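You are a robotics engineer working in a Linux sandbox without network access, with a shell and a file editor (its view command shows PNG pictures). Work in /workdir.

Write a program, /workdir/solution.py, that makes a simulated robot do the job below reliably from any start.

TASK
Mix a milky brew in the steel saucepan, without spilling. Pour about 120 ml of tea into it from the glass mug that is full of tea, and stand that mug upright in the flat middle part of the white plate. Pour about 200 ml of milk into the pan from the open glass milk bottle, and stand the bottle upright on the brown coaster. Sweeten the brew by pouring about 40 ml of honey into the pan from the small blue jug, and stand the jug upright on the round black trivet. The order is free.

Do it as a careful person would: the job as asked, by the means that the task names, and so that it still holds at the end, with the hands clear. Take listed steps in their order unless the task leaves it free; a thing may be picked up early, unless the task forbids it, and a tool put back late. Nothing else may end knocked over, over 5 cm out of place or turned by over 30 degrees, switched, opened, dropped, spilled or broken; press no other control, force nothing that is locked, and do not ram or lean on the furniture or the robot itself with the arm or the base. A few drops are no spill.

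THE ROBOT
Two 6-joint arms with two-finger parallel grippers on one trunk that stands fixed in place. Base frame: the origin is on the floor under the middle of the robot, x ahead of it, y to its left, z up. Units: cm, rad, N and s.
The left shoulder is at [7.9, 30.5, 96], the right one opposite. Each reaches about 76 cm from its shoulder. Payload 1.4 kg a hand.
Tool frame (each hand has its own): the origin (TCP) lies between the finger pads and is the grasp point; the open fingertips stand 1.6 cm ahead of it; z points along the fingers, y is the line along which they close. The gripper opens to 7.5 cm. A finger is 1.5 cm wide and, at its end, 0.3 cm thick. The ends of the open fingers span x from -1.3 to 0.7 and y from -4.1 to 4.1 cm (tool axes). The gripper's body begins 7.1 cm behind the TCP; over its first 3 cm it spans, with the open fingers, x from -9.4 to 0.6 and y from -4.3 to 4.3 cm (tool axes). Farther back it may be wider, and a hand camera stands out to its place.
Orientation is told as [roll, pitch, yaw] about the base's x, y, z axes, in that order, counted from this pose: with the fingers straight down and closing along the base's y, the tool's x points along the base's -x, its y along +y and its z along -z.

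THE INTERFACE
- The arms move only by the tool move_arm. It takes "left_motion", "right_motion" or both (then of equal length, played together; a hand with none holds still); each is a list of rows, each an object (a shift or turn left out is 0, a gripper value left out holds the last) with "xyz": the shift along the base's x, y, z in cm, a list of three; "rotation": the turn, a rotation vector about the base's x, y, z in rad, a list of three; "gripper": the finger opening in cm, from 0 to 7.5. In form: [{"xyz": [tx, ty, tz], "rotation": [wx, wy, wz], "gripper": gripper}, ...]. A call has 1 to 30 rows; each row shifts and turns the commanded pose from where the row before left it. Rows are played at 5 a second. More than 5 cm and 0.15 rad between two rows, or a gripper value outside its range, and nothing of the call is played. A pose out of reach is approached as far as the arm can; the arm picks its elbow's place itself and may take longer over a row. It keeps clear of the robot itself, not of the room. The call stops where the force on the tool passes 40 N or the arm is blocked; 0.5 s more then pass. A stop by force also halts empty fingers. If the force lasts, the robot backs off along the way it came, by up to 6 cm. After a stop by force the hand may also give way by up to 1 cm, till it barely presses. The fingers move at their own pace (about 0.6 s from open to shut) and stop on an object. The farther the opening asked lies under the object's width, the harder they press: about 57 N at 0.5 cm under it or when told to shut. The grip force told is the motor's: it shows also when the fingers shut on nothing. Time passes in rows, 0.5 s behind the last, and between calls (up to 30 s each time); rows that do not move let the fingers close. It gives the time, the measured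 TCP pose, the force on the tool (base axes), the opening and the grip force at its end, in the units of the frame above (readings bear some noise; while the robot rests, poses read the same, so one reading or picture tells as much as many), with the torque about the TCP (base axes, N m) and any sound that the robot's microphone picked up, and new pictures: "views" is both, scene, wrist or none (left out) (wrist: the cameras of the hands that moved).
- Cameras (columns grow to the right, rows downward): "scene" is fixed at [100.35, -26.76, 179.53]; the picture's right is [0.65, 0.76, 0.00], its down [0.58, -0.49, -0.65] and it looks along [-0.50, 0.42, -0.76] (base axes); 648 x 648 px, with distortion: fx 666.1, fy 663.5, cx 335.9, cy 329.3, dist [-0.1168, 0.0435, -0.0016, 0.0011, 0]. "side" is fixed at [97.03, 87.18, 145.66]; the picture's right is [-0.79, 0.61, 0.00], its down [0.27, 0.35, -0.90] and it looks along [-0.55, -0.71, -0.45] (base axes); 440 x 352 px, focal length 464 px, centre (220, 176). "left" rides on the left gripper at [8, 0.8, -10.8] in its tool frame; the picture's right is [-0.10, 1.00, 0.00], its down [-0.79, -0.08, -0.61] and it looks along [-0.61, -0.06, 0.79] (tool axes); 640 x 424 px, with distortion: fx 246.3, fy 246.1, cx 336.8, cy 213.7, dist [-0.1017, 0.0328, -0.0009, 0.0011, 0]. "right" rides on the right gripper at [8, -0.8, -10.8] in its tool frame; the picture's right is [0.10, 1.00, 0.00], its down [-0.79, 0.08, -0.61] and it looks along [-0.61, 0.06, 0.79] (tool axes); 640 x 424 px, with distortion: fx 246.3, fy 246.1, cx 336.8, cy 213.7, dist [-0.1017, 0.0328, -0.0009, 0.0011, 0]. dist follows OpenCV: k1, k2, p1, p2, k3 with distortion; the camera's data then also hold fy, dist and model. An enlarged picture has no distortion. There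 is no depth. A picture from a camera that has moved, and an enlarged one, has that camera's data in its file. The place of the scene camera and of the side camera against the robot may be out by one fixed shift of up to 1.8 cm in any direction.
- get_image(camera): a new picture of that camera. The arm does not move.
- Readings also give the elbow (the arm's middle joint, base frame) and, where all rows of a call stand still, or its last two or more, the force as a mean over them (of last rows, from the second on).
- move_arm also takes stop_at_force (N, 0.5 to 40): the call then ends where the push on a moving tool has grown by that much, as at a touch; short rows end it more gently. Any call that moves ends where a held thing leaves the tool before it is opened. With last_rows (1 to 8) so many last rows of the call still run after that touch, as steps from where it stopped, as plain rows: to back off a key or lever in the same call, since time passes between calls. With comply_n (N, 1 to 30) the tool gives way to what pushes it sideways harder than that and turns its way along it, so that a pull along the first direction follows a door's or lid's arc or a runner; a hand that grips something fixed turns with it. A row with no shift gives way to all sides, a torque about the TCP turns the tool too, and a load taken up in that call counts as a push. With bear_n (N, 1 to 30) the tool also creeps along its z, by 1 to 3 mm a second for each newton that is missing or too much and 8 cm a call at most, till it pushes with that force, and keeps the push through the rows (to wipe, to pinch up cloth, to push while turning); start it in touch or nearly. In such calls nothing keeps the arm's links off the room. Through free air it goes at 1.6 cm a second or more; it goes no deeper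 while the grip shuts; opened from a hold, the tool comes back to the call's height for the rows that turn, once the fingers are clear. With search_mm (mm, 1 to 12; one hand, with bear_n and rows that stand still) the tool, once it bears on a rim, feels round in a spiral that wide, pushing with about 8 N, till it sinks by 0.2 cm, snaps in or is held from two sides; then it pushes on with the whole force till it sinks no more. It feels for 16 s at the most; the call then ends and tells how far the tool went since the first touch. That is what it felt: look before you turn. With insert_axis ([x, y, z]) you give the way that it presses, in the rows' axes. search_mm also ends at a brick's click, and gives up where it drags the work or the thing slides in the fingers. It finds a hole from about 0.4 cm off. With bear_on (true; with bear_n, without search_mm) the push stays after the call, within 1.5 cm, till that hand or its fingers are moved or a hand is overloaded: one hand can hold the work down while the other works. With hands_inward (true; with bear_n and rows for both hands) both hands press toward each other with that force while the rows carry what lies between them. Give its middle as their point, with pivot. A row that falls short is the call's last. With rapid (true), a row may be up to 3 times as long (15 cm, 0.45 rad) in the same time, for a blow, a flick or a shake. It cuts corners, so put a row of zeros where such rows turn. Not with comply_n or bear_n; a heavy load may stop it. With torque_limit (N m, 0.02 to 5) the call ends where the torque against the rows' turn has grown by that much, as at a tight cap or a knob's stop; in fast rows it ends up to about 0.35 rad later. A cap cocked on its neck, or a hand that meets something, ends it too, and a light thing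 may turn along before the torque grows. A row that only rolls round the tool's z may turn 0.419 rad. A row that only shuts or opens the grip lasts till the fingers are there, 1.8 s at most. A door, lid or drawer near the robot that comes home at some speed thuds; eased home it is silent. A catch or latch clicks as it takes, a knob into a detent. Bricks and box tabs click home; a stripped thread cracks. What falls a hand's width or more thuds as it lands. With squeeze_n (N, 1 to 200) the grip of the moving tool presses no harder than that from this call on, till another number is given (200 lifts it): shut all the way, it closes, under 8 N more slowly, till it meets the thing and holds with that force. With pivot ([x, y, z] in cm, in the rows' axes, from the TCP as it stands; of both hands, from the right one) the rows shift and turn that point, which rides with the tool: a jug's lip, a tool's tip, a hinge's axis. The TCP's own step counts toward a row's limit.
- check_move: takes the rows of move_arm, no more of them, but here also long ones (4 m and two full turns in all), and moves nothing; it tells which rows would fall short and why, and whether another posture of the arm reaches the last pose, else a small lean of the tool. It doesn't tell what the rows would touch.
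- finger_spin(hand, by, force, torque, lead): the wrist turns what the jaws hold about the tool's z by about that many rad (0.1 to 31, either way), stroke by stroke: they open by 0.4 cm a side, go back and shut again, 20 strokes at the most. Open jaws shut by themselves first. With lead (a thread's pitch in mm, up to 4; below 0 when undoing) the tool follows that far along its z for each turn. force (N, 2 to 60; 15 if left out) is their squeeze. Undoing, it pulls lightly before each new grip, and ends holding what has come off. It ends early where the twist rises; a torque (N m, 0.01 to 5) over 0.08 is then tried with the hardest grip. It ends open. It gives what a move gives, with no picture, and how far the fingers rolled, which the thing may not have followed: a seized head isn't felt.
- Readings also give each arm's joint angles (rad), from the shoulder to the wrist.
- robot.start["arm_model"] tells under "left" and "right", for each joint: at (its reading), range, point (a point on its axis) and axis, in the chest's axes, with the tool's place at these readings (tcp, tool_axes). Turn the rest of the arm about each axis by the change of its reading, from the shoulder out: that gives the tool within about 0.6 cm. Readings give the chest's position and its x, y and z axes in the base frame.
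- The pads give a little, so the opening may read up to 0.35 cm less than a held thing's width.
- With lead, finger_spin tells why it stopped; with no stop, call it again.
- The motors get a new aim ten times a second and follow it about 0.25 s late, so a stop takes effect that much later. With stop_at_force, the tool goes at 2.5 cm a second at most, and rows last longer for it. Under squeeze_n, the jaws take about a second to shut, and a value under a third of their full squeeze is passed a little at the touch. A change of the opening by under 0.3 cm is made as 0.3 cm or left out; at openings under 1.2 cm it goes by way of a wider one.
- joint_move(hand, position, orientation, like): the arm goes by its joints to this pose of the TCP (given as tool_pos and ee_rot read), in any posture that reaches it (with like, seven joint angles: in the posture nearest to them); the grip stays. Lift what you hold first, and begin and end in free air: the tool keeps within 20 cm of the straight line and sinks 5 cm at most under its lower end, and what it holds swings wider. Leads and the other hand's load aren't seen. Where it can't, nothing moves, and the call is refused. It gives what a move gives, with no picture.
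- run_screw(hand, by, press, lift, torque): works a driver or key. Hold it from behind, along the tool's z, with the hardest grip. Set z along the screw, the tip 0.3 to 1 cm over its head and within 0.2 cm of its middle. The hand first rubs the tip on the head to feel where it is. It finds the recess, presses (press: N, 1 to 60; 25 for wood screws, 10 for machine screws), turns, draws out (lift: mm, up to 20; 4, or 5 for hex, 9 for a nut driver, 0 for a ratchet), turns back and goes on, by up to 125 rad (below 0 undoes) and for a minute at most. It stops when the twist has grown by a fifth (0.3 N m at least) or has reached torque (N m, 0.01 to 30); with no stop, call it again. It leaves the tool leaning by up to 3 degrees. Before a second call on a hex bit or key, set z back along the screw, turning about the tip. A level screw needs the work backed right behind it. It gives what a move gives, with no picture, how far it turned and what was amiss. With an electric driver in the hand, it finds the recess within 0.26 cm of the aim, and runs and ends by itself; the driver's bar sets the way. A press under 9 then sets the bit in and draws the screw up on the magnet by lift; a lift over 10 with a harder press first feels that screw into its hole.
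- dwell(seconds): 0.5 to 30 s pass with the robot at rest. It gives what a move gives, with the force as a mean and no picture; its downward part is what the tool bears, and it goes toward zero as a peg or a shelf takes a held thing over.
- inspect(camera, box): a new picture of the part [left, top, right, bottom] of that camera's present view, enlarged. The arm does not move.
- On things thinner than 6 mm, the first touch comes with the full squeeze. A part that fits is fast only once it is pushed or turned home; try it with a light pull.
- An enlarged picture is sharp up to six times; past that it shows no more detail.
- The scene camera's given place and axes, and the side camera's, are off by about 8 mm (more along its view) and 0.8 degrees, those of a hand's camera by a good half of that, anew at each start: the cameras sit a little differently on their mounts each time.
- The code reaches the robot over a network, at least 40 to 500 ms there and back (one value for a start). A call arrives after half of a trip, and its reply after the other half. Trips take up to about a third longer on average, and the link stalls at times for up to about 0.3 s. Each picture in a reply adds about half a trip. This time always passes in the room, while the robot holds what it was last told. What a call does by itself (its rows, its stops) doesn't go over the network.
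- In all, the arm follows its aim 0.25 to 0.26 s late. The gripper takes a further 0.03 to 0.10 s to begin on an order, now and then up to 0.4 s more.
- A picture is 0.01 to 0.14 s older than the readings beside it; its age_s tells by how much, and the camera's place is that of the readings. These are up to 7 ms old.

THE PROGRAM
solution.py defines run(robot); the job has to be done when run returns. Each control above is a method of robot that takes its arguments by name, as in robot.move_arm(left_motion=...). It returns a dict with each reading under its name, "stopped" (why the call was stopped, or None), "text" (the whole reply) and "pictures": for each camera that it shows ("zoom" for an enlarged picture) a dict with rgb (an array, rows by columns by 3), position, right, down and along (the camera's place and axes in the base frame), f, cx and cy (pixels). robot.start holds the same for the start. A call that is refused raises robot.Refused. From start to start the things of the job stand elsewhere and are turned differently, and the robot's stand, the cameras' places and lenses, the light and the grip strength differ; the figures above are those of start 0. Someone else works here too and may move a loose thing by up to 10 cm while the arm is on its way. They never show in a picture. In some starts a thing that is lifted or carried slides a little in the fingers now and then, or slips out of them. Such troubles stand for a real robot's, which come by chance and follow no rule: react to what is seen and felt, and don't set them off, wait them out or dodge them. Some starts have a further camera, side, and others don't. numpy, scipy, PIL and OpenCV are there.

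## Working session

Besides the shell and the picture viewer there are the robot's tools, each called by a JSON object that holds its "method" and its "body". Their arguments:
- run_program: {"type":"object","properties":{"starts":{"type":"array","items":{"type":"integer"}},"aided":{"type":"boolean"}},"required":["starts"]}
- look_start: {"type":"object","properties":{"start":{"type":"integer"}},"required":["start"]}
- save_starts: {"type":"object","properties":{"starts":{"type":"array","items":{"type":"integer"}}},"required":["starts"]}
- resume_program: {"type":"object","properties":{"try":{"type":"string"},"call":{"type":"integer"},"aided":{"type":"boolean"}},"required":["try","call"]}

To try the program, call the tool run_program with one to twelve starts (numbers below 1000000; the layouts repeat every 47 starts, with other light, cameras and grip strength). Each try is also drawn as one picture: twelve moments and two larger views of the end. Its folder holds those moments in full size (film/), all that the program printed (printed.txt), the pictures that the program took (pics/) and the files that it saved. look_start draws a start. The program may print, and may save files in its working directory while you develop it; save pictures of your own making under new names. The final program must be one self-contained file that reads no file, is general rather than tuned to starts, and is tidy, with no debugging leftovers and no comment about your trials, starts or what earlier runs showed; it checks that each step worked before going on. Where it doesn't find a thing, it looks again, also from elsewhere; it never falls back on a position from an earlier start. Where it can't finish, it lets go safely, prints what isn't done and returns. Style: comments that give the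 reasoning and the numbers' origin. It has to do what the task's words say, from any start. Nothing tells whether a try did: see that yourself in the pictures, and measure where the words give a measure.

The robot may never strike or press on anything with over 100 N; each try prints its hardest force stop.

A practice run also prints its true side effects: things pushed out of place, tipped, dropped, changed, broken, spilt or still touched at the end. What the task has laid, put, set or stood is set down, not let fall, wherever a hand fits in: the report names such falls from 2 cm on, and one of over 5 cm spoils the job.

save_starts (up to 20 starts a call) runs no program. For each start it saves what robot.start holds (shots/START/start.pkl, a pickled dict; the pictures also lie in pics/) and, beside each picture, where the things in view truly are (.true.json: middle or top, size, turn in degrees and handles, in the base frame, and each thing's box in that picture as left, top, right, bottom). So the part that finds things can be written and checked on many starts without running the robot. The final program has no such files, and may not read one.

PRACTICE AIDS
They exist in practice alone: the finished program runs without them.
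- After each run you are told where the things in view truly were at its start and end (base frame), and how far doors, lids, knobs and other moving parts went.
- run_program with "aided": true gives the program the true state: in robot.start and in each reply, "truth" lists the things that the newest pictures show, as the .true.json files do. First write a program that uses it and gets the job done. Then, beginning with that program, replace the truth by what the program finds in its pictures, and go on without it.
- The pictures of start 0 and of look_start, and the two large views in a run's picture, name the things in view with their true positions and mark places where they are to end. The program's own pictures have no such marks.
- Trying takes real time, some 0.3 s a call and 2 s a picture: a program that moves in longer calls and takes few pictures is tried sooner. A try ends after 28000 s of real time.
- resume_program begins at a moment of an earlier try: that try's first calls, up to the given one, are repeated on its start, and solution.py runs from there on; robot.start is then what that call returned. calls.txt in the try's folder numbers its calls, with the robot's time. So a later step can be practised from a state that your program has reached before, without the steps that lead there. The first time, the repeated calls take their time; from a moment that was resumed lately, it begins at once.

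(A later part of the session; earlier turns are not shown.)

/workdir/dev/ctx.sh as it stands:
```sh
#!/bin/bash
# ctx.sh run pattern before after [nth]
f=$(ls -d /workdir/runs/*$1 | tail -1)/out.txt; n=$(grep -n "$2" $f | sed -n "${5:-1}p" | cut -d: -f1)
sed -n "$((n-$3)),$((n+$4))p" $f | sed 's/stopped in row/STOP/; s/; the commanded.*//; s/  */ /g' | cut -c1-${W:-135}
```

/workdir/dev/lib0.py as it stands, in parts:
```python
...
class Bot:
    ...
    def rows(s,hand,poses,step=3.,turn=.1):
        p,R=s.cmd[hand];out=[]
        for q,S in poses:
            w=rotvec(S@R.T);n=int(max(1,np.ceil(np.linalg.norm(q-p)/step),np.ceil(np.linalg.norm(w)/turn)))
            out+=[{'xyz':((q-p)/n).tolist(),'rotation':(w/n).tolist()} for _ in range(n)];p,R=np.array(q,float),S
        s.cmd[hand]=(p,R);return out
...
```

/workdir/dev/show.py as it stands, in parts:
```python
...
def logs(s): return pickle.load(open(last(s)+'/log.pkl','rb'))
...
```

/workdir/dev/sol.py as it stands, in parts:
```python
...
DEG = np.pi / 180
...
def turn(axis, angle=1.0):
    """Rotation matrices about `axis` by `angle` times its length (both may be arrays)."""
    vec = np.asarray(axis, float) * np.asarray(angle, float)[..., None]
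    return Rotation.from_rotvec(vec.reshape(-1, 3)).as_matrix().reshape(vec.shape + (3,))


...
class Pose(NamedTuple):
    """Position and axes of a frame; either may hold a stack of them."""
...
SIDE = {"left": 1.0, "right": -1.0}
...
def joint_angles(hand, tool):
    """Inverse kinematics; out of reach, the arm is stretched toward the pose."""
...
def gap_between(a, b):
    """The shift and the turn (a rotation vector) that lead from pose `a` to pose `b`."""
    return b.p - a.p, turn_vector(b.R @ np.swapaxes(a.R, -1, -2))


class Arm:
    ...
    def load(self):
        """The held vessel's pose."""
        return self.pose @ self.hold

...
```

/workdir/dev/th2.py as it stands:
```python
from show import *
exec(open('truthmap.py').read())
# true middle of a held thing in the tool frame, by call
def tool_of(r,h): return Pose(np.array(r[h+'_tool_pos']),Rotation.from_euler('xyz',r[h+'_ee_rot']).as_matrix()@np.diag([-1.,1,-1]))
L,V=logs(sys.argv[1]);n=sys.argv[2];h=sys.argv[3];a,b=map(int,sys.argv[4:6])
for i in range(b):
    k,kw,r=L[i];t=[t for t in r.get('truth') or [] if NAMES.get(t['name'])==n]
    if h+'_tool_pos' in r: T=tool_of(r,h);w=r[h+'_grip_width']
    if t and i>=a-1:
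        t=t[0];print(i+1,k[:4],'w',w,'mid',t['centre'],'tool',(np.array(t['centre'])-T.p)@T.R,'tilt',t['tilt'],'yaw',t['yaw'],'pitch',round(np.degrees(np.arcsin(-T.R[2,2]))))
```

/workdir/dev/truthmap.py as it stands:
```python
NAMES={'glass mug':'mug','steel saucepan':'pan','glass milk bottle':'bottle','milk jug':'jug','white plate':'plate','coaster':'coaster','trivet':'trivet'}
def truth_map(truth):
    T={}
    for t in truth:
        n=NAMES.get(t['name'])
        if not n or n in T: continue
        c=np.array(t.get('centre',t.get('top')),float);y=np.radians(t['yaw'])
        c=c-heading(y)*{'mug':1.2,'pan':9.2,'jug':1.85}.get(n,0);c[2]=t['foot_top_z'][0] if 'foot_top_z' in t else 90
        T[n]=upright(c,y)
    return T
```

```bash
cd /workdir/dev; export OMP_NUM_THREADS=1 OPENBLAS_NUM_THREADS=1; for r in 027_start4 027_start8 027_start10 027_start53 025_start0 025_start8 025_start4 025_start6; do echo == $r; grep -E "^hold jug|^shut jug|^amber|^top jug|^put jug" ../runs/$r/out.txt | sed 's/  */ /g' | awk '{k=$0; if (k!=p) print; p=k}' | grep -v amber | cut -c1-90 | head -24; done
```

```text
== 027_start4
shut jug 6.04
hold jug [ 0.05 0.02 -0.14] [ 0.16 1.5 -0.15] [0.84 0.79] 6.04
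hold jug [ 0.01 0.02 -0.14] [ 0.09 1.23 -0.18] [0.87 0.87] 6.04
hold jug [ 0.02 0.04 -0.15] [-0.23 1.19 -0.03] [0.87 0.87] 6.04
put jug [45.69 35.58 90. ] 0.29
hold jug [ 0.36 0.15 -0.59] [0.09 1.4 0.36] [0.87 0.78] 5.92
shut jug 5.98
hold jug [-0.1 0.1 0.02] [-0.72 -1.36 0.02] [1.02 0.95] 5.98
hold jug [ 0.53 0.04 -0.14] [-0.68 0.88 -0.26] [1.02 0.61] 5.97
hold jug [ 0.53 0.03 -0.14] [-0.65 0.94 -0.42] [1.02 1.02] 5.97
hold jug [ 0.4 0.04 -0.08] [-1.09 0.63 -0.57] [1.09 1.04] 5.97
hold jug [ 0.43 -0.01 -0.01] [-0.97 0.72 -0.54] [1.07 1.01] 5.97
hold jug [ 0.43 -0.01 -0.01] [-0.97 0.72 -0.54] [1.05 1.05] 5.97
hold jug [ 0.43 -0.01 -0.01] [-0.97 0.72 -0.54] [1.03 1.04] 5.97
hold jug [ 0.38 -0.01 -0. ] [-1.09 0.31 -1.03] [1.02 1.02] 5.97
hold jug [ 0.29 -0.02 0.09] [-1.32 0.35 -1.5 ] [0.98 0.97] 5.97
hold jug [ 0.27 -0.02 0.13] [-1.5 0.14 -1.87] [0.97 0.96] 5.97
hold jug [0.31 0.09 0.1 ] [-2.13 0.21 -1.78] [0.94 0.92] 5.97
hold jug [0.42 0.15 0.05] [-2.38 0.37 -1.72] [0.95 0.91] 5.97
top jug 84.8 read 85.5
hold jug [ 0.41 0.09 -0.07] [-2.38 0.08 -1.99] [1.14 1.08] 5.97
put jug [45.69 35.58 90. ] 2.17
hold jug [ 0.39 0.07 -0.06] [-2.54 0.09 -2.53] [1.04 1.03] 5.97
shut jug 6.14
== 027_start8
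shut jug 5.97
hold jug [0.03 0.01 0.04] [0.46 0.02 0.87] [0.96 0.92] 5.97
hold jug [0.03 0.01 0.04] [0.46 0.02 0.87] [0.93 0.93] 5.97
hold jug [0.03 0.01 0.04] [0.46 0.02 0.87] [0.93 0.94] 5.97
hold jug [-0.02 0.13 0.14] [ 0.21 -0.25 0.2 ] [1.02 0.94] 5.97
hold jug [-0.2 0.16 0.34] [-0.01 -1.02 -0.22] [0.99 0.92] 5.97
hold jug [-0.2 0.16 0.34] [-0.01 -1.02 -0.22] [0.98 1. ] 5.97
hold jug [-0.19 0.16 0.24] [-0.15 -0.81 -0.7 ] [1. 0.99] 5.97
hold jug [-0.18 0.19 0.23] [-0.14 -0.63 -1.15] [0.96 0.95] 5.97
hold jug [-0.19 0.17 0.31] [-0.29 -0.76 -1.96] [0.92 0.89] 5.97
hold jug [-0.19 0.17 0.31] [-0.29 -0.76 -1.96] [0.78 0.79] 5.97
hold jug [-0.19 0.17 0.31] [-0.29 -0.76 -1.96] [0.86 0.87] 5.97
top jug 83.3 read 84.6
hold jug [-0.11 0.15 0.27] [-0.43 -0.56 -1.94] [1.01 0.98] 5.97
put jug [ 38.24 -11.57 90. ] 2.19
hold jug [ 0.47 0.08 -0. ] [-0.06 2.86 -1.83] [1.07 0.79] 5.97
shut jug 6.1
hold jug [-0.21 -0.03 0.22] [ 0.09 -3.71 -0.06] [1.02 0.95] 6.1
hold jug [-0.09 -0.04 0.12] [ 0.34 -3.44 -0.44] [1.06 0.96] 6.1
hold jug [-0.05 -0.06 0.04] [ 0.55 -1.62 -0.86] [1.07 1.06] 6.1
put jug [ 68.79 -30.47 91.8 ] 1.8
hold jug [ 0. -0.05 0.08] [ 0.46 -1.49 -0.69] [0.99 0.96] 6.1
== 027_start10
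shut jug 6.1
hold jug [-0.14 0.15 0.16] [ 0.29 -1.22 -0.3 ] [1.13 0.73] 6.1
hold jug [ 0.03 0.12 -0.09] [ 0.33 0.96 -0.43] [1.15 1.09] 6.1
hold jug [ 0.03 0.12 -0.09] [ 0.33 0.96 -0.43] [1.15 1.15] 6.1
put jug [39.8 12.9 90. ] 2.01
hold jug [ 0.01 -0.02 -0.05] [ 0.36 1.32 -0.39] [1.05 0.72] 6.1
shut jug 5.98
hold jug [ 0.01 -0.07 -0.05] [-0.02 0.34 -0.21] [1.04 1.01] 5.98
hold jug [-0.01 -0.09 -0.04] [-0.12 0.33 -0.49] [1.04 1.03] 5.98
hold jug [-0. -0.09 -0.03] [-0.19 0.33 -0.71] [1.04 1.04] 5.98
hold jug [-0.08 -0.19 0.04] [-0.28 0.51 -1.44] [1.14 1.05] 5.98
hold jug [-0.11 -0.21 0.05] [-0.15 0.47 -1.84] [1.11 1.1 ] 5.98
hold jug [-0.11 -0.21 0.05] [-0.15 0.47 -1.84] [1.1 1.1] 5.98
hold jug [-0.11 -0.21 0.05] [-0.15 0.47 -1.84] [1.08 1.09] 5.98
hold jug [-0.09 -0.28 0.04] [ 0.04 0.75 -2.45] [1.05 1.02] 5.98
hold jug [-0.1 -0.3 0.05] [-0.14 0.92 -2.87] [1.03 1.02] 5.98
hold jug [-0.19 -0.34 0.16] [ 0.04 0.96 -3.19] [1.01 1. ] 5.98
hold jug [-0.19 -0.44 0.16] [ 0.43 1.01 -3.67] [0.84 0.83] 5.98
hold jug [-0.19 -0.44 0.16] [ 0.43 1.01 -3.67] [0.85 0.86] 5.98
top jug 85.0 read 86.0
hold jug [-0.02 -0.32 0.1 ] [ 0.14 1.27 -3.92] [1.13 1.04] 5.98
put jug [39.8 12.9 90. ] 2.16
hold jug [ 0.07 -0.17 0.04] [-0.69 0.97 -3.6 ] [1.02 0.91] 5.98
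shut jug 6.1
== 027_start53
shut jug 6.1
hold jug [-0.09 -0.04 0.19] [ 0.3 -2.36 -0.46] [1.07 1.03] 6.1
hold jug [-0.12 -0.06 0.17] [ 0.47 -2.58 -0.73] [1.1 1.09] 6.1
hold jug [-0.1 -0.09 0.17] [ 0.54 -2.7 -0.74] [1.1 1.09] 6.1
put jug [40.13 17.51 90. ] 2.03
hold jug [ 0.01 -0.05 -0.09] [ 0.5 -1.07 -0.4 ] [1.05 0.98] 6.1
shut jug 5.99
hold jug [-0.1 -0.14 0.01] [ 0.05 -0.91 -0.51] [0.91 0.78] 5.99
hold jug [-0.11 -0.13 0.06] [-0.1 -0.91 -0.19] [0.91 0.89] 5.99
hold jug [-0.11 -0.11 0.05] [-0.24 -0.89 0.14] [0.91 0.91] 5.99
hold jug [-0.07 -0.11 0.26] [ 0.16 -0.16 0.05] [0.99 0.85] 5.99
hold jug [-0.11 -0.04 0.23] [ 0.1 -0.68 -0.02] [0.97 0.95] 5.99
hold jug [-0.12 -0.01 0.21] [ 0.05 -0.81 0.17] [0.96 0.95] 5.99
hold jug [-0.05 -0.07 0.18] [ 0.31 -0.87 -0.02] [0.96 0.93] 5.99
hold jug [-0.16 -0.06 0.24] [ 0.02 -0.82 -0.04] [0.94 0.91] 5.99
hold jug [-0.15 -0.04 0.3 ] [-0.12 -0.67 -0.14] [0.9 0.9] 5.99
hold jug [-0.13 -0.05 0.27] [-0.23 -0.38 0.01] [0.9 0.88] 5.99
hold jug [-0.09 -0.06 0.24] [-0.14 -0.59 0.03] [0.85 0.83] 5.99
hold jug [-0.09 -0.06 0.24] [-0.14 -0.59 0.03] [0.75 0.7 ] 5.99
hold jug [-0.08 -0.07 0.3 ] [ 0.23 -0.68 0.16] [0.81 0.76] 5.99
top jug 87.2 read 87.9
hold jug [-0.05 -0.07 0.16] [ 0.12 -0.54 -0.34] [1. 0.99] 5.99
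put jug [40.13 17.51 90. ] 2.15
hold jug [-0.06 -0.02 -0.03] [-0.36 -0.51 -0.16] [0.91 0.81] 5.99
== 025_start0
shut jug 5.96
hold jug [0.01 0.02 0.08] [ 0.16 -0.3 0.67] 0.78 5.96
hold jug [-0.01 0.06 0.04] [-0.1 -0.65 1.58] 0.86 5.96
hold jug [-0.02 0.07 0.03] [-0.09 -0.82 1.89] 0.86 5.96
hold jug [0.06 0.06 0.04] [-0.31 -0.63 2.01] 0.85 5.96
hold jug [0.06 0.07 0.01] [-0.75 -0.93 2.13] 0.88 5.96
hold jug [ 0.05 0.12 -0.01] [-0.83 -0.9 2.15] 0.87 5.96
hold jug [ 0.04 0.09 -0.03] [-0.71 -0.98 2.3 ] 0.85 5.96
hold jug [ 0.02 0.08 -0.04] [-0.61 -1.06 2.26] 0.84 5.96
hold jug [ 0.01 0.07 -0.02] [-0.54 -1.15 2.27] 0.84 5.96
hold jug [ 0. 0.06 -0.03] [-0.55 -1.22 2.16] 0.79 5.96
hold jug [-0.03 0.09 -0.04] [-0.52 -1.31 1.73] 0.77 5.96
hold jug [-0.04 0.06 0.02] [-0.67 -1.5 1.63] 0.75 5.96
hold jug [-0.04 0.06 0.02] [-0.67 -1.5 1.63] 0.59 5.96
hold jug [-0.04 0.06 0.02] [-0.67 -1.5 1.63] 0.68 5.96
top jug 88.9 read 91.0
hold jug [0.09 0.08 0.05] [-0.64 -0.76 1.85] 0.84 5.96
put jug [39.73 21.46 90. ] 2.17
hold jug [0.15 0.08 0.03] [-0.43 -0.32 2.82] 0.81 5.96
shut jug 6.08
hold jug [-0.11 -0. 0.11] [ 0.3 -0.34 -0.21] 1.02 6.08
hold jug [-0.05 -0.01 0.07] [ 0.52 -0.47 -0.41] 1.05 6.08
hold jug [-0.05 -0.02 0.07] [ 0.68 -0.67 -0.48] 1.05 6.08
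put jug [70.44 2.44 91.8 ] 2.15
== 025_start8
shut jug 5.97
hold jug [ 0.02 -0. 0.08] [-0.05 0.01 0.41] 1.04 5.97
hold jug [-0.09 0.03 0.08] [ 0. -0.44 0.73] 1.02 5.97
hold jug [-0.13 0.03 0.08] [ 0.05 -0.64 1.15] 1.02 5.97
hold jug [-0.12 0.02 0.11] [ 0.01 -1.06 1.16] 1.05 5.97
hold jug [0.1 0.02 0.21] [0.33 0.58 1.6 ] 1.09 5.97
hold jug [0.18 0.02 0.19] [0.18 1.05 1.81] 1.1 5.97
hold jug [0.17 0.03 0.11] [0. 1.25 1.98] 1.08 5.97
hold jug [0.16 0.05 0.13] [-0.06 1.46 2.07] 1.03 5.97
hold jug [0.12 0.03 0.16] [0.09 1.11 2.05] 1.02 5.97
hold jug [0.17 0.11 0.15] [-0.02 1.39 2.16] 0.77 5.97
hold jug [0.16 0.04 0.17] [0.46 1.17 2.22] 0.78 5.97
top jug 82.9 read 84.5
hold jug [0.22 0.04 0.07] [0.29 0.98 1.89] 1.05 5.97
put jug [ 38.3 -11.34 90. ] 2.19
hold jug [0.28 0.04 0.03] [0.31 1.43 1.57] 1.03 5.97
shut jug 6.1
hold jug [-0.07 -0.01 -0.03] [-0.37 -0.04 0.53] 1.01 6.1
hold jug [-0.01 0.06 -0.01] [-0.67 -0.31 0.68] 1.05 6.1
hold jug [-0.03 0.07 0.01] [-0.88 -0.55 0.63] 1.05 6.1
put jug [ 69.87 -27.75 91.8 ] 2.08
hold jug [0.02 0.08 0.02] [-1.08 -0.84 0.56] 1.04 6.1
== 025_start4
shut jug 6.1
hold jug [-0.07 -0.06 0.12] [-0.08 -0.45 -0.13] 1.14 6.1
hold jug [-0.06 -0.05 0.2 ] [-0.15 -0.8 -0.23] 1.21 6.1
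hold jug [-0.06 -0.05 0.22] [-0.22 -1.04 -0.28] 1.2 6.1
put jug [45.83 29.53 90. ] 0.87
hold jug [-0.07 -0.02 0.22] [-0.28 -1.45 -0.26] 1.14 6.1
put jug [45.83 29.53 90. ] 1.01
hold jug [-0.11 -0.02 0.23] [-0.32 -1.55 -0.29] 1.16 6.1
shut jug 6.02
hold jug [-0.07 -0.13 -0.06] [ 0.26 -0.39 -0.39] 1.02 6.02
hold jug [-0.14 -0.15 -0.05] [ 0.38 -0.72 -0.31] 0.97 6.02
hold jug [-0.16 -0.16 -0.05] [ 0.41 -0.86 -0.26] 0.97 6.02
hold jug [-0.25 -0.13 -0.07] [-0.09 -0.98 -0.16] 1.05 6.02
hold jug [-0.12 -0.07 0.01] [-0.58 0.01 -0.2 ] 1.13 6.02
hold jug [ 0.08 -0.06 -0.05] [-0.49 1.12 -0.41] 1.08 6.02
hold jug [ 0.13 -0.07 -0.07] [-0.35 1.68 -0.56] 1.11 6.02
hold jug [ 0.16 -0.06 -0.08] [-0.42 1.9 -0.54] 1.12 6.02
hold jug [ 0.18 -0.07 -0.1 ] [-0.29 2.18 -0.49] 1.08 6.02
hold jug [ 0.18 -0.07 -0.1 ] [-0.29 2.18 -0.49] 0.51 6.0
hold jug [ 0.18 -0.07 -0.1 ] [-0.29 2.18 -0.49] 0.36 6.0
top jug 83.8 read 84.7
hold jug [ 0.16 -0.1 -0.09] [-0.48 1.71 -0.67] 1.1 6.0
put jug [45.83 29.53 90. ] 2.14
hold jug [ 0.25 -0.04 -0.15] [-0.64 2.29 -0.49] 1.05 6.0
== 025_start6
shut jug 6.11
hold jug [-0.04 -0.06 0.02] [ 0.01 -0.79 -0.17] 1.11 6.11
hold jug [-0.03 -0.05 0.04] [ 0.03 -1.31 -0.27] 1.18 6.11
hold jug [ 0.02 -0.05 0.06] [ 0.01 -1.68 -0.29] 1.17 6.11
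put jug [40.93 18.77 90. ] 2.14
hold jug [-0.04 -0.03 0.08] [ 0.06 -2.02 -0.49] 1.05 6.11
shut jug 6.0
hold jug [ 0. -0.01 -0.04] [-0.86 0.58 1.19] 0.85 6.0
hold jug [-0.07 -0.01 0.04] [-0.99 0.39 1.37] 0.89 6.0
hold jug [-0.1 -0.01 0.07] [-0.97 0.27 1.52] 0.89 6.0
hold jug [-0.17 0.01 0.07] [-1.22 0.42 1.23] 0.97 6.0
hold jug [-0.17 0.01 0.07] [-1.22 0.42 1.23] 0.69 6.01
hold jug [0.35 0.08 0.5 ] [-1.65 2.07 0.97] 0.74 6.01
hold jug [0.51 0.1 0.37] [-2.11 2.86 1.4 ] 0.81 6.01
hold jug [0.58 0.15 0.33] [-2.27 3.4 1.79] 0.82 6.01
hold jug [0.69 0.1 0.24] [-1.98 4.15 1.93] 0.84 6.01
hold jug [0.59 0.11 0.17] [-1.87 3.69 2.52] 0.85 6.01
hold jug [0.66 0.16 0.15] [-1.63 4.23 1.36] 0.87 6.01
hold jug [0.75 0.11 0.19] [-0.69 4.99 0.81] 0.87 6.01
hold jug [0.72 0.04 0.18] [-0.44 5.14 1.06] 0.84 6.01
hold jug [0.72 0.02 0.22] [-0.15 5.09 1.05] 0.81 6.01
hold jug [0.72 0.02 0.22] [-0.15 5.09 1.05] 0.03 6.0
hold jug [0.72 0.02 0.22] [-0.15 5.09 1.05] 0.02 6.0
top jug 93.3 read 94.5
```

```bash
cd /workdir/dev; export OMP_NUM_THREADS=1 OPENBLAS_NUM_THREADS=1; grep -nE "^shut mug|^down|^errand mug" -B1 ../runs/027_start8/out.txt | cut -c1-100; python3 th2.py 027_start8 mug right 160 254 | grep -v move | cut -c1-150; python3 th2.py 025_start8 mug right 160 290 | grep -v move | grep -v "w 7.[45]" | cut -c1-150
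```

```text
97-   #110 t=168.1 right n=10 [ 38.04 -11.46  98.97] F [3.7 1.9 5.7] w 5.97 54.5 
98:down [-0.12 -0.09 -0.06] [-0.48 -0.12] -0.5
--
142-   #153 t=242.0 right n=10 [ 68.28 -30.29 100.39] F [ 6.9 -1.1  3.1] w 6.1 54.6 
143:down [0.2  0.01 0.33] [-1.4   0.01] -1.1
--
150-confirm jug scene [-0.58  0.6   0.  ] -0.04971890046469928 0.87
151:errand mug 1.92 right 6.0 True None
--
176-   #185 t=303.2 right n=4 [ 52.2  -23.11  96.38] F [-3.6 -2.3  6.1] w 7.34 55.2 
177:shut mug 7.34
--
243-   #252 t=419.3 right n=10 [ 47.84 -40.64  96.83] F [-4.1  0.2  1.7] w 6.72 54.8 
244:down [ 0.7  -0.23  0.29] [-2.17  0.54] -0.7
160 get_ w 7.5 mid [51.1, -24.1, 96.1] tool [15.5  44.34  6.68] tilt 0 yaw -135.0 pitch 87
163 get_ w 7.5 mid [51.1, -24.1, 96.1] tool [-2.44 -0.58  7.76] tilt 0 yaw -135.0 pitch 32
165 insp w 7.5 mid [51.1, -24.1, 96.1] tool [-2.92 -0.77  7.67] tilt 0 yaw -135.0 pitch 32
170 insp w 7.5 mid [51.1, -24.1, 96.1] tool [-1.55 -0.44  5.96] tilt 0 yaw -135.0 pitch 33
173 insp w 7.5 mid [51.1, -24.1, 96.1] tool [-0.51 -0.58  2.49] tilt 0 yaw -135.0 pitch 33
179 insp w 7.5 mid [51.6, -23.8, 96.1] tool [ 0.51 -0.27 -0.22] tilt 0 yaw -133.0 pitch 33
186 get_ w 7.34 mid [52.0, -23.5, 96.1] tool [ 0.43 -0.22 -0.18] tilt 0 yaw -133.0 pitch 32
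189 get_ w 7.34 mid [48.5, -25.7, 98.3] tool [ 0.78 -0.08 -0.03] tilt 2 yaw -133.0 pitch 33
190 get_ w 7.34 mid [48.5, -25.7, 98.3] tool [ 0.78 -0.08 -0.03] tilt 2 yaw -133.0 pitch 33
192 get_ w 7.34 mid [47.9, -25.7, 109.6] tool [ 0.89 -0.11 -0.2 ] tilt 2 yaw -133.0 pitch 33
194 get_ w 7.34 mid [55.2, -3.7, 110.2] tool [ 0.83  0.01 -0.67] tilt 1 yaw -167.0 pitch 33
195 get_ w 7.34 mid [55.2, -3.7, 110.2] tool [ 0.83  0.01 -0.67] tilt 1 yaw -167.0 pitch 33
197 get_ w 7.34 mid [55.4, -3.5, 105.6] tool [ 0.96  0.06 -0.53] tilt 0 yaw -167.0 pitch 34
198 get_ w 7.34 mid [55.4, -3.5, 105.6] tool [ 0.96  0.06 -0.53] tilt 0 yaw -167.0 pitch 34
201 get_ w 7.34 mid [55.4, -3.7, 106.9] tool [ 0.8   0.12 -0.66] tilt 2 yaw -167.0 pitch 32
202 insp w 7.34 mid [55.4, -3.7, 106.9] tool [ 0.8   0.12 -0.66] tilt 2 yaw -167.0 pitch 32
204 dwel w 7.34 mid [55.0, -3.9, 105.8] tool [ 0.9   0.15 -0.7 ] tilt 1 yaw -167.0 pitch 33
205 get_ w 7.34 mid [55.0, -3.9, 105.8] tool [ 0.9   0.15 -0.7 ] tilt 1 yaw -167.0 pitch 33
210 get_ w 7.34 mid [53.7, -1.2, 107.4] tool [ 1.27 -0.1   0.03] tilt 41 yaw -164.0 pitch 42
216 dwel w 7.33 mid [55.2, -4.0, 106.7] tool [ 0.8   0.06 -0.63] tilt 2 yaw -167.0 pitch 32
217 get_ w 7.33 mid [55.2, -4.0, 106.7] tool [ 0.8   0.06 -0.63] tilt 2 yaw -167.0 pitch 32
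220 get_ w 7.33 mid [53.7, -1.1, 107.2] tool [ 1.26 -0.01  0.09] tilt 41 yaw -164.0 pitch 42
226 dwel w 7.33 mid [55.2, -4.1, 106.7] tool [ 0.79  0.06 -0.58] tilt 2 yaw -167.0 pitch 32
227 get_ w 7.33 mid [55.2, -4.1, 106.7] tool [ 0.79  0.06 -0.58] tilt 2 yaw -167.0 pitch 32
230 get_ w 7.33 mid [53.6, -1.2, 106.9] tool [ 1.25 -0.08  0.04] tilt 41 yaw -164.0 pitch 43
237 dwel w 7.0 mid [55.5, -4.2, 107.0] tool [ 0.62 -0.06 -0.37] tilt 1 yaw -161.0 pitch 32
238 get_ w 7.0 mid [55.5, -4.2, 107.0] tool [ 0.62 -0.06 -0.37] tilt 1 yaw -161.0 pitch 32
239 get_ w 7.0 mid [55.5, -4.2, 107.0] tool [ 0.62 -0.06 -0.37] tilt 1 yaw -161.0 pitch 32
241 get_ w 6.9 mid [55.4, -4.4, 111.8] tool [ 0.37 -0.21 -0.37] tilt 1 yaw -157.0 pitch 32
242 get_ w 6.9 mid [55.4, -4.4, 111.8] tool [ 0.37 -0.21 -0.37] tilt 1 yaw -157.0 pitch 32
244 get_ w 6.72 mid [49.0, -41.5, 111.3] tool [ 0.08 -0.61  0.07] tilt 4 yaw -167.0 pitch 33
246 get_ w 6.72 mid [48.6, -41.4, 100.9] tool [ 0.07 -0.71  0.09] tilt 4 yaw -167.0 pitch 33
247 get_ w 6.72 mid [48.6, -41.4, 100.9] tool [ 0.07 -0.71  0.09] tilt 4 yaw -167.0 pitch 33
248 insp w 6.72 mid [48.6, -41.4, 100.9] tool [ 0.07 -0.71  0.09] tilt 4 yaw -167.0 pitch 33
190 get_ w 7.12 mid [51.6, -23.9, 96.1] tool [ 0.07 -0.31 -0.22] tilt 0 yaw -133.0 pitch 32
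193 get_ w 7.12 mid [48.3, -26.0, 98.7] tool [ 0.29 -0.35 -0.09] tilt 1 yaw -133.0 pitch 33
194 get_ w 7.12 mid [48.3, -26.0, 98.7] tool [ 0.29 -0.35 -0.09] tilt 1 yaw -133.0 pitch 33
196 get_ w 7.12 mid [47.8, -25.9, 109.9] tool [ 0.32 -0.1  -0.19] tilt 1 yaw -133.0 pitch 33
198 get_ w 6.95 mid [55.3, -4.0, 110.8] tool [ 0.11 -0.03 -0.61] tilt 2 yaw -162.0 pitch 32
199 get_ w 6.95 mid [55.3, -4.0, 110.8] tool [ 0.11 -0.03 -0.61] tilt 2 yaw -162.0 pitch 32
201 get_ w 6.95 mid [55.4, -3.8, 105.6] tool [ 0.24  0.   -0.59] tilt 2 yaw -162.0 pitch 34
202 get_ w 6.95 mid [55.4, -3.8, 105.6] tool [ 0.24  0.   -0.59] tilt 2 yaw -162.0 pitch 34
205 get_ w 6.95 mid [55.4, -3.9, 106.9] tool [ 0.21  0.01 -0.54] tilt 2 yaw -163.0 pitch 32
206 insp w 6.95 mid [55.4, -3.9, 106.9] tool [ 0.21  0.01 -0.54] tilt 2 yaw -163.0 pitch 32
208 dwel w 6.95 mid [55.1, -4.1, 106.0] tool [ 0.21  0.1  -0.66] tilt 1 yaw -163.0 pitch 33
209 get_ w 6.95 mid [55.1, -4.1, 106.0] tool [ 0.21  0.1  -0.66] tilt 1 yaw -163.0 pitch 33
211 get_ w 6.95 mid [53.4, -1.1, 107.0] tool [ 0.62 -0.11  0.1 ] tilt 43 yaw -160.0 pitch 43
217 dwel w 6.94 mid [55.1, -4.1, 106.8] tool [ 0.17  0.   -0.54] tilt 1 yaw -163.0 pitch 32
218 get_ w 6.94 mid [55.1, -4.1, 106.8] tool [ 0.17  0.   -0.54] tilt 1 yaw -163.0 pitch 32
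221 get_ w 6.87 mid [53.5, -1.2, 106.9] tool [ 0.56 -0.19  0.13] tilt 43 yaw -158.0 pitch 42
227 dwel w 6.87 mid [55.1, -4.2, 106.8] tool [ 0.06 -0.01 -0.59] tilt 1 yaw -161.0 pitch 32
228 get_ w 6.87 mid [55.1, -4.2, 106.8] tool [ 0.06 -0.01 -0.59] tilt 1 yaw -161.0 pitch 32
229 get_ w 6.87 mid [55.1, -4.2, 106.8] tool [ 0.06 -0.01 -0.59] tilt 1 yaw -161.0 pitch 32
231 get_ w 6.87 mid [55.0, -4.2, 112.0] tool [ 0.02  0.09 -0.76] tilt 1 yaw -161.0 pitch 33
232 get_ w 6.87 mid [55.0, -4.2, 112.0] tool [ 0.02  0.09 -0.76] tilt 1 yaw -161.0 pitch 33
234 get_ w 6.73 mid [48.5, -41.4, 111.1] tool [-0.08 -0.54 -0.22] tilt 3 yaw -167.0 pitch 33
236 get_ w 6.73 mid [48.2, -41.4, 101.0] tool [-0.14 -0.68 -0.19] tilt 2 yaw -166.0 pitch 33
237 get_ w 6.73 mid [48.2, -41.4, 101.0] tool [-0.14 -0.68 -0.19] tilt 2 yaw -166.0 pitch 33
238 insp w 6.73 mid [48.2, -41.4, 101.0] tool [-0.14 -0.68 -0.19] tilt 3 yaw -166.0 pitch 33
263 get_ w 6.41 mid [48.2, -41.3, 96.9] tool [  1.75 -55.8    0.32] tilt 0 yaw -167.0 pitch 27
266 get_ w 6.41 mid [48.2, -41.3, 96.9] tool [  4.91 -55.98   1.97] tilt 0 yaw -167.0 pitch 27
267 get_ w 6.41 mid [48.2, -41.3, 96.9] tool [  4.91 -55.98   1.97] tilt 0 yaw -167.0 pitch 27
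269 get_ w 6.41 mid [48.2, -41.3, 96.9] tool [  6.73 -52.3    7.09] tilt 0 yaw -167.0 pitch 27
271 get_ w 6.27 mid [48.2, -41.3, 96.9] tool [ 14.65 -32.84   4.38] tilt 0 yaw -167.0 pitch 28
273 get_ w 6.27 mid [48.2, -41.3, 96.9] tool [ 17.86 -35.4    0.16] tilt 0 yaw -167.0 pitch 26
275 get_ w 6.27 mid [48.2, -41.3, 96.9] tool [ 17.8  -35.28  -0.13] tilt 0 yaw -167.0 pitch 27
276 insp w 6.27 mid [48.2, -41.3, 96.9] tool [ 17.8  -35.28  -0.13] tilt 0 yaw -167.0 pitch 27
277 insp w 6.27 mid [48.2, -41.3, 96.9] tool [ 17.8  -35.28  -0.13] tilt 0 yaw -167.0 pitch 27
279 dwel w 6.27 mid [48.2, -41.3, 96.9] tool [ 17.1  -31.97   0.66] tilt 0 yaw -167.0 pitch 28
280 get_ w 6.27 mid [48.2, -41.3, 96.9] tool [ 17.1  -31.97   0.66] tilt 0 yaw -167.0 pitch 28
283 get_ w 6.21 mid [48.2, -41.3, 96.9] tool [-18.24 -27.96 -19.22] tilt 0 yaw -167.0 pitch 34
289 dwel w 6.19 mid [48.2, -41.3, 96.9] tool [ 17.77 -31.69   0.93] tilt 0 yaw -167.0 pitch 27
290 get_ w 6.19 mid [48.2, -41.3, 96.9] tool [ 17.77 -31.69   0.93] tilt 0 yaw -167.0 pitch 27
```

```bash
cd /workdir/dev; cat moves.py | head -40; W=200 ./ctx.sh 027_start1 "^Trouble" 16 6 1;  W=200 ./ctx.sh 027_start10 "^Trouble" 14 8 1; grep -l "arm was blocked" ../runs/*/out.txt
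```

```text
from show import *
exec(open('truthmap.py').read())
def moves(r,skip=()):
    L,V=logs(r);last={}
    for i,(k,kw,rep) in enumerate(L):
        T=truth_map(rep.get('truth') or [])
        for n,p in T.items():
            if n in skip: continue
            if n in last:
                j,q=last[n];d=np.linalg.norm(p.p-q.p);y=wrap(azimuth_of(p.R[:,0])-azimuth_of(q.R[:,0]))/DEG
                if d>.45 or abs(y)>2.5: print(f'  {n} #{j+1}-{i+1}',p.p-q.p,round(y))
            last[n]=i,p
if __name__=='__main__':
    for r in sys.argv[1].split(','): print(r);moves(r,('jug','mug','bottle'))
 #120 t=190.2 right n=3 [ 57.28 6.56 108.64] F [ 3.5 2.1 -2.8] w 5.98 53.0 
hold jug [-0.26 0.02 0.42] [-0.76 -1.17 1.06] [0.99 0.98] 5.98
amber 63 62.8 0.02
 #122 t=192.0 right n=3 [ 57.28 6.55 108.71] F [ 6.4 3.8 -0.8] w 5.98 53.2 
hold jug [-0.26 0.02 0.42] [-0.76 -1.17 1.06] [1. 1.] 5.98
amber 65 64.4 0.02
 #124 t=193.8 right n=3 [ 57.21 6.52 108.71] F [ 6.2 3.3 -2. ] w 5.98 53.0 
hold jug [-0.25 0.03 0.39] [-0.83 -0.9 1.22] [0.99 0.96] 5.98
amber 67 66.4 0.02
 #126 t=195.6 right n=3 [ 57.24 6.55 108.69] F [ 5.4 2.9 -2.4] w 5.98 53.0 
hold jug [-0.25 0.03 0.39] [-0.83 -0.9 1.22] [0.94 0.94] 5.98
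amber 69 68.7 0.22
 #128 t=197.4 right n=3 [ 57.18 6.47 109.12] F [ 5.2 3.1 -2. ] w 5.98 53.2 
hold jug [-0.26 0.03 0.46] [-0.85 -0.96 1.47] [0.95 0.94] 5.98
amber 71 70.6 0.49
 #130 t=200.9 right n=9 [ 56.4 5.85 108.82] F [ 0.7 -0.1 -1.1] w 5.98 53.5 STOP 9 (right hand): the arm was blocked
Trouble: the right arm was stopped: STOP 9 (right hand): the arm was blocked
 #131 t=206.9 right n=26 [ 47.53 -0.17 102.04] F [-5.8 -2.9 -6.6] w 5.98 52.8 stops so far: 1
hold jug [-0.24 0.01 0.16] [-0.62 -1.24 1.19] [0.8 0.63] 5.98
pour jug 0.95
travel (0.0, 3.0, -31.1) 1
 #133 t=210.7 right n=12 [ 51.78 2.89 110.04] F [9. 6. 3.5] w 5.98 52.9 stops so far: 1
doubt pan scene 0.34 [-0.95 0.02 0. ] 0.8
 #227 t=352.2 right n=4 [ 54.54 10.2 108.27] F [ 7.2 4.7 -2. ] w 6.96 56.2 
hold mug -0.15 [0.56 0.33] 6.96
load scene [0.29 0.44 0. ] [ 0.65 -2.51] [ 0.05 -0.3 ] 0.95
 #230 t=354.5 right n=6 [ 54.32 9.83 106.57] F [-2.1 -0.8 -7.2] w 6.96 56.1 
hold mug -0.12 [0.57 0.51] 6.96
gauge mug 205 205 [0.78 0.39]
 #233 t=359.0 right n=11 [ 55.75 6.74 109.1 ] F [ 3.5 2.4 -0.5] w 6.94 55.9 
 #234 t=360.4 right n=4 [ 55.7 6.88 108.75] F [-6.7 -7. -8.2] w 6.94 56.0 
hold mug -0.12 [0.38 0.26] 6.94
 #236 t=364.3 right n=15 [ 55.96 6.86 107.25] F [7.7 7.4 0.7] w 6.94 55.9 
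top mug 60.5 read 60.4
 #237 t=366.2 right n=6 [ 55.45 8.06 107.16] F [ -8.7 -7.6 -11. ] w 6.94 56.1 
 #238 t=368.4 right n=8 [ 54.13 9.98 106.36] F [ 4.6 4. -2.5] w 6.94 55.7 
 #239 t=370.5 right n=5 [ 53.81 9.58 105.94] F [-0.4 -0.3 -2.6] w 6.94 55.6 STOP 5 (right hand): the arm was blocked
Trouble: the right arm was stopped: STOP 5 (right hand): the arm was blocked
hold mug -0.06 [0.63 0.43] 6.94
pour mug 1.11
travel (0.0, -0.3, 4.3) 1
 #241 t=372.4 right n=5 [ 53.86 9.55 106.01] F [-2.5 -1.6 -4.7] w 6.94 55.5 stops so far: 1
 #243 t=374.4 right n=6 [ 53.9 9.56 106.56] F [-2.9 -0.6 -6.7] w 6.94 56.0 stops so far: 1
 #244 t=376.0 right n=5 [ 54.26 9.77 107.36] F [ 5.7 5.8 -2.9] w 6.94 55.8 stops so far: 1
 #245 t=377.4 right n=4 [ 54.19 9.73 107.76] F [ 4.9 2.8 -4. ] w 6.94 55.4 stops so far: 1
 #246 t=378.8 right n=4 [ 54.15 9.73 107.83] F [ 2.9 2.5 -4.7] w 6.94 55.1 stops so far: 1
../runs/012_start7/out.txt
../runs/013_start7/out.txt
../runs/016_start7/out.txt
../runs/018_start7/out.txt
../runs/025_start4/out.txt
../runs/027_start1/out.txt
../runs/027_start10/out.txt
```

```bash
cd /workdir/dev; export OMP_NUM_THREADS=1 OPENBLAS_NUM_THREADS=1; cat > gapstat.py <<'E'
from show import *
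def tool_of(r,h): return Pose(np.array(r[h+'_tool_pos']),Rotation.from_euler('xyz',r[h+'_ee_rot']).as_matrix()@np.diag([-1.,1,-1]))
def gaps(run):
    L,V=logs(run);s=run.split('start')[1]
    st=pickle.load(open(f'/workdir/shots/{s}/start.pkl','rb'));cmd={h:tool_of(st,h) for h in SIDE};out=[]
    for i,(k,kw,r) in enumerate(L):
        if k!='move_arm': continue
        h='left' if 'left_motion' in kw else 'right';rows=kw[h+'_motion']
        for row in rows: cmd[h]=Pose(cmd[h].p+row.get('xyz',[0,0,0]),turn(row.get('rotation',[0,0,0.]))@cmd[h].R)
        T=tool_of(r,h);sh,tw=gap_between(T,cmd[h]);dq=joint_angles(h,cmd[h])-joint_angles(h,T)
        out.append((i+1,len(rows),np.linalg.norm(sh),np.linalg.norm(tw)/DEG,dq/DEG,r['stopped'],np.linalg.norm(rows[-1].get('xyz',[0,0,0])),np.linalg.norm(rows[-1].get('rotation',[0,0,0]))/DEG,r['time_s'],r[h+'_grip_width']))
        if r['stopped'] or 'out of reach' in r['text']: cmd[h]=T;out[-1]=out[-1]+('resync',)
    return out
if __name__=='__main__':
  for run in sys.argv[1].split(','):
    G=gaps(run);print(run)
    bad=[j for j,g in enumerate(G) if g[5] and 'blocked' in g[5]]
    first=min([j for j,g in enumerate(G) if len(g)>10]+[len(G)])
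    for j,g in enumerate(G):
        if any(0<=b-j<4 for b in bad) or (j in sorted(range(first),key=lambda j:-G[j][2])[:2]) or (j in sorted(range(first),key=lambda j:-G[j][3])[:2]):
            print('  #%d n=%d gap %.1f cm %.1f deg'%g[:4],g[4].round(1),'STOP' if g[5] else '','last row %.1f %.1f'%g[6:8],g[9],g[10:])
E
python3 gapstat.py 027_start1,027_start10,027_start4,027_start53,027_start8,025_start4,025_start8; python3 - <<'E'
from show import *
L,V=logs('027_start1');print(L[129][2]['text']);print(L[127][2]['text'])
E
```

```text
027_start1
  #122 n=3 gap 6.0 cm 9.8 deg [ 0.2 -2.9 -0.4 -6.5  0.4 -0.4]  last row 0.0 0.0 5.98 ()
  #124 n=3 gap 6.1 cm 9.5 deg [ 0.3 -2.7 -1.  -5.8  0.6 -0.5]  last row 0.0 0.0 5.98 ()
  #126 n=3 gap 6.2 cm 9.6 deg [ 0.3 -3.  -0.7 -6.   0.6 -0.3]  last row 0.0 0.0 5.98 ()
  #128 n=3 gap 6.2 cm 9.8 deg [ 0.3 -3.  -0.4 -6.5  0.7 -0.4]  last row 0.0 0.0 5.98 ()
  #130 n=9 gap 9.1 cm 15.4 deg [  0.4  -3.3  -1.2 -10.9   0.3  -0.5] STOP last row 0.3 1.8 5.98 ('resync',)
027_start10
  #224 n=6 gap 6.3 cm 9.9 deg [ 0.1 -3.3 -0.9 -5.7 -0.3  0.2]  last row 0.2 0.0 6.96 ()
  #226 n=5 gap 6.7 cm 10.0 deg [ 0.1 -3.  -2.  -5.  -0.5  0.3]  last row 0.1 0.1 6.96 ()
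  #227 n=4 gap 6.5 cm 9.8 deg [ 0.2 -2.9 -1.9 -5.  -0.4  0. ]  last row 0.1 0.0 6.96 ()
  #236 n=15 gap 4.0 cm 7.0 deg [ 0.3 -1.9 -0.5 -4.8  2.2 -1.3]  last row 0.0 0.1 6.94 ()
  #237 n=6 gap 5.3 cm 8.2 deg [-0.1 -2.5 -1.7 -4.1  0.6 -0.4]  last row 0.2 3.0 6.94 ()
  #238 n=8 gap 5.8 cm 9.1 deg [-0.3 -2.9 -1.1 -5.1 -0.9  0.1]  last row 0.1 1.0 6.94 ()
  #239 n=5 gap 7.9 cm 12.4 deg [-0.3 -3.6 -2.1 -6.8 -0.8  0.2] STOP last row 0.1 0.2 6.94 ('resync',)
027_start4
  #338 n=16 gap 8.0 cm 13.0 deg [-0.2 -3.7 -1.7 -8.3 -3.6  3.6]  last row 0.2 1.0 6.32 ()
  #339 n=4 gap 8.1 cm 12.8 deg [-0.2 -4.  -1.9 -7.7 -3.5  3.5]  last row 0.1 0.1 6.32 ()
027_start53
  #356 n=4 gap 6.6 cm 12.2 deg [-0.3 -3.7 -1.9 -6.3 -2.7 -0.3]  last row 0.1 0.1 6.61 ()
  #357 n=4 gap 6.4 cm 12.0 deg [-0.1 -3.8 -1.6 -6.2 -2.4 -0.3]  last row 0.1 0.0 6.61 ()
027_start8
  #83 n=3 gap 5.6 cm 9.7 deg [ 0.  -2.7 -0.4 -6.6 -0.   0.3]  last row 0.0 0.0 5.97 ()
  #277 n=12 gap 5.9 cm 10.1 deg [ 0.1 -2.6 -2.4 -4.9  2.3 -0. ]  last row 0.1 0.2 6.46 ()
025_start4
  #71 n=18 gap 4.5 cm 8.3 deg [ 0.3 -2.4 -1.2 -4.6  1.5  0.3]  last row 0.3 0.6 6.87 ()
  #82 n=11 gap 4.6 cm 8.3 deg [-0.2 -1.7 -1.  -5.6 -0.7  1.2]  last row 0.1 0.9 6.87 ()
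  #92 n=4 gap 4.6 cm 8.2 deg [-0.2 -1.9 -1.1 -5.2 -0.9  0.9]  last row 0.1 0.1 6.73 ()
  #138 n=4 gap 0.8 cm 1.1 deg [ 0.2  0.6 -0.2  0.7  0.4  0.1]  last row 0.0 0.0 6.1 ()
  #140 n=10 gap 4.4 cm 6.4 deg [ 0.  -1.9 -1.3 -3.2 -0.5 -0. ]  last row 0.1 0.2 6.1 ()
  #141 n=10 gap 5.3 cm 8.1 deg [-0.2 -3.  -0.4 -4.5 -1.  -0.2]  last row 0.1 0.0 6.1 ()
  #144 n=10 gap 8.9 cm 13.2 deg [ 0.3 -3.4 -1.8 -8.   0.6  0.2] STOP last row 0.0 0.8 6.1 ('resync',)
025_start8
  #287 n=5 gap 7.5 cm 13.4 deg [ 0.3 -3.6 -2.  -7.9  2.3 -0.6]  last row 0.1 0.2 6.21 ()
  #288 n=4 gap 7.6 cm 13.6 deg [ 0.2 -3.5 -2.2 -7.8  2.3 -0.4]  last row 0.1 0.1 6.21 ()
time_s: 200.9
left_tool_pos: [10.26, 49.75, 100.43]
left_ee_rot: [-0.021, -0.004, 1.346]
left_contact_force: [1.2, 0.2, 0.0]
left_torque: [0.02, -0.01, 0.0]
left_grip_width: 7.49
left_grasp_force: 0.0
left_joint angles: [-1.37, -0.098, 0.0, 1.822, 1.414, 1.55, -0.024]
left_elbow: [5.9, 29.4, 122.3]
right_tool_pos: [56.4, 5.85, 108.82]
right_ee_rot: [-1.688, -1.3, 2.272]
right_contact_force: [0.7, -0.1, -1.1]
right_torque: [-0.07, 0.09, 0.03]
right_grip_width: 5.98
right_grasp_force: 53.5
right_joint angles: [0.654, 0.457, 0.0, 1.651, -0.569, 1.637, -0.272]
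right_elbow: [16.79, -21.7, 119.7]
right joints allow a turn about the tool's z of: [2.269, -1.745]
chest position: [0.0, -0.0, 96.0]
chest axes: [[1.0, 0.0, -0.0001], [0.0, 1.0, 0.0], [0.0001, 0.0, 1.0]]
stops so far: 1
stopped in row 9 (right hand): the arm was blocked; the commanded pose is now the measured one
time_s: 197.4
left_tool_pos: [10.25, 49.74, 100.43]
left_ee_rot: [-0.021, -0.004, 1.346]
left_contact_force: [0.2, -0.9, 0.4]
left_mean force: [0.0, -0.38, 0.14]
left_torque: [0.03, -0.05, 0.02]
left_grip_width: 7.49
left_grasp_force: 0.1
left_joint angles: [-1.37, -0.098, 0.0, 1.822, 1.414, 1.55, -0.024]
left_elbow: [5.9, 29.4, 122.3]
right_tool_pos: [57.18, 6.47, 109.12]
right_ee_rot: [-0.949, -1.281, 1.564]
right_contact_force: [5.2, 3.1, -2.0]
right_mean force: [7.65, 5.71, -1.58]
right_torque: [-0.08, 0.17, 0.01]
right_grip_width: 5.98
right_grasp_force: 53.2
right_joint angles: [0.649, 0.504, 0.0, 1.377, -0.145, 1.625, -0.229]
right_elbow: [17.8, -21.11, 119.1]
right joints allow a turn about the tool's z of: [2.269, -1.745]
chest position: [0.01, -0.0, 96.0]
chest axes: [[1.0, 0.0, -0.0001], [0.0, 1.0, 0.0], [0.0001, 0.0, 1.0]]
```

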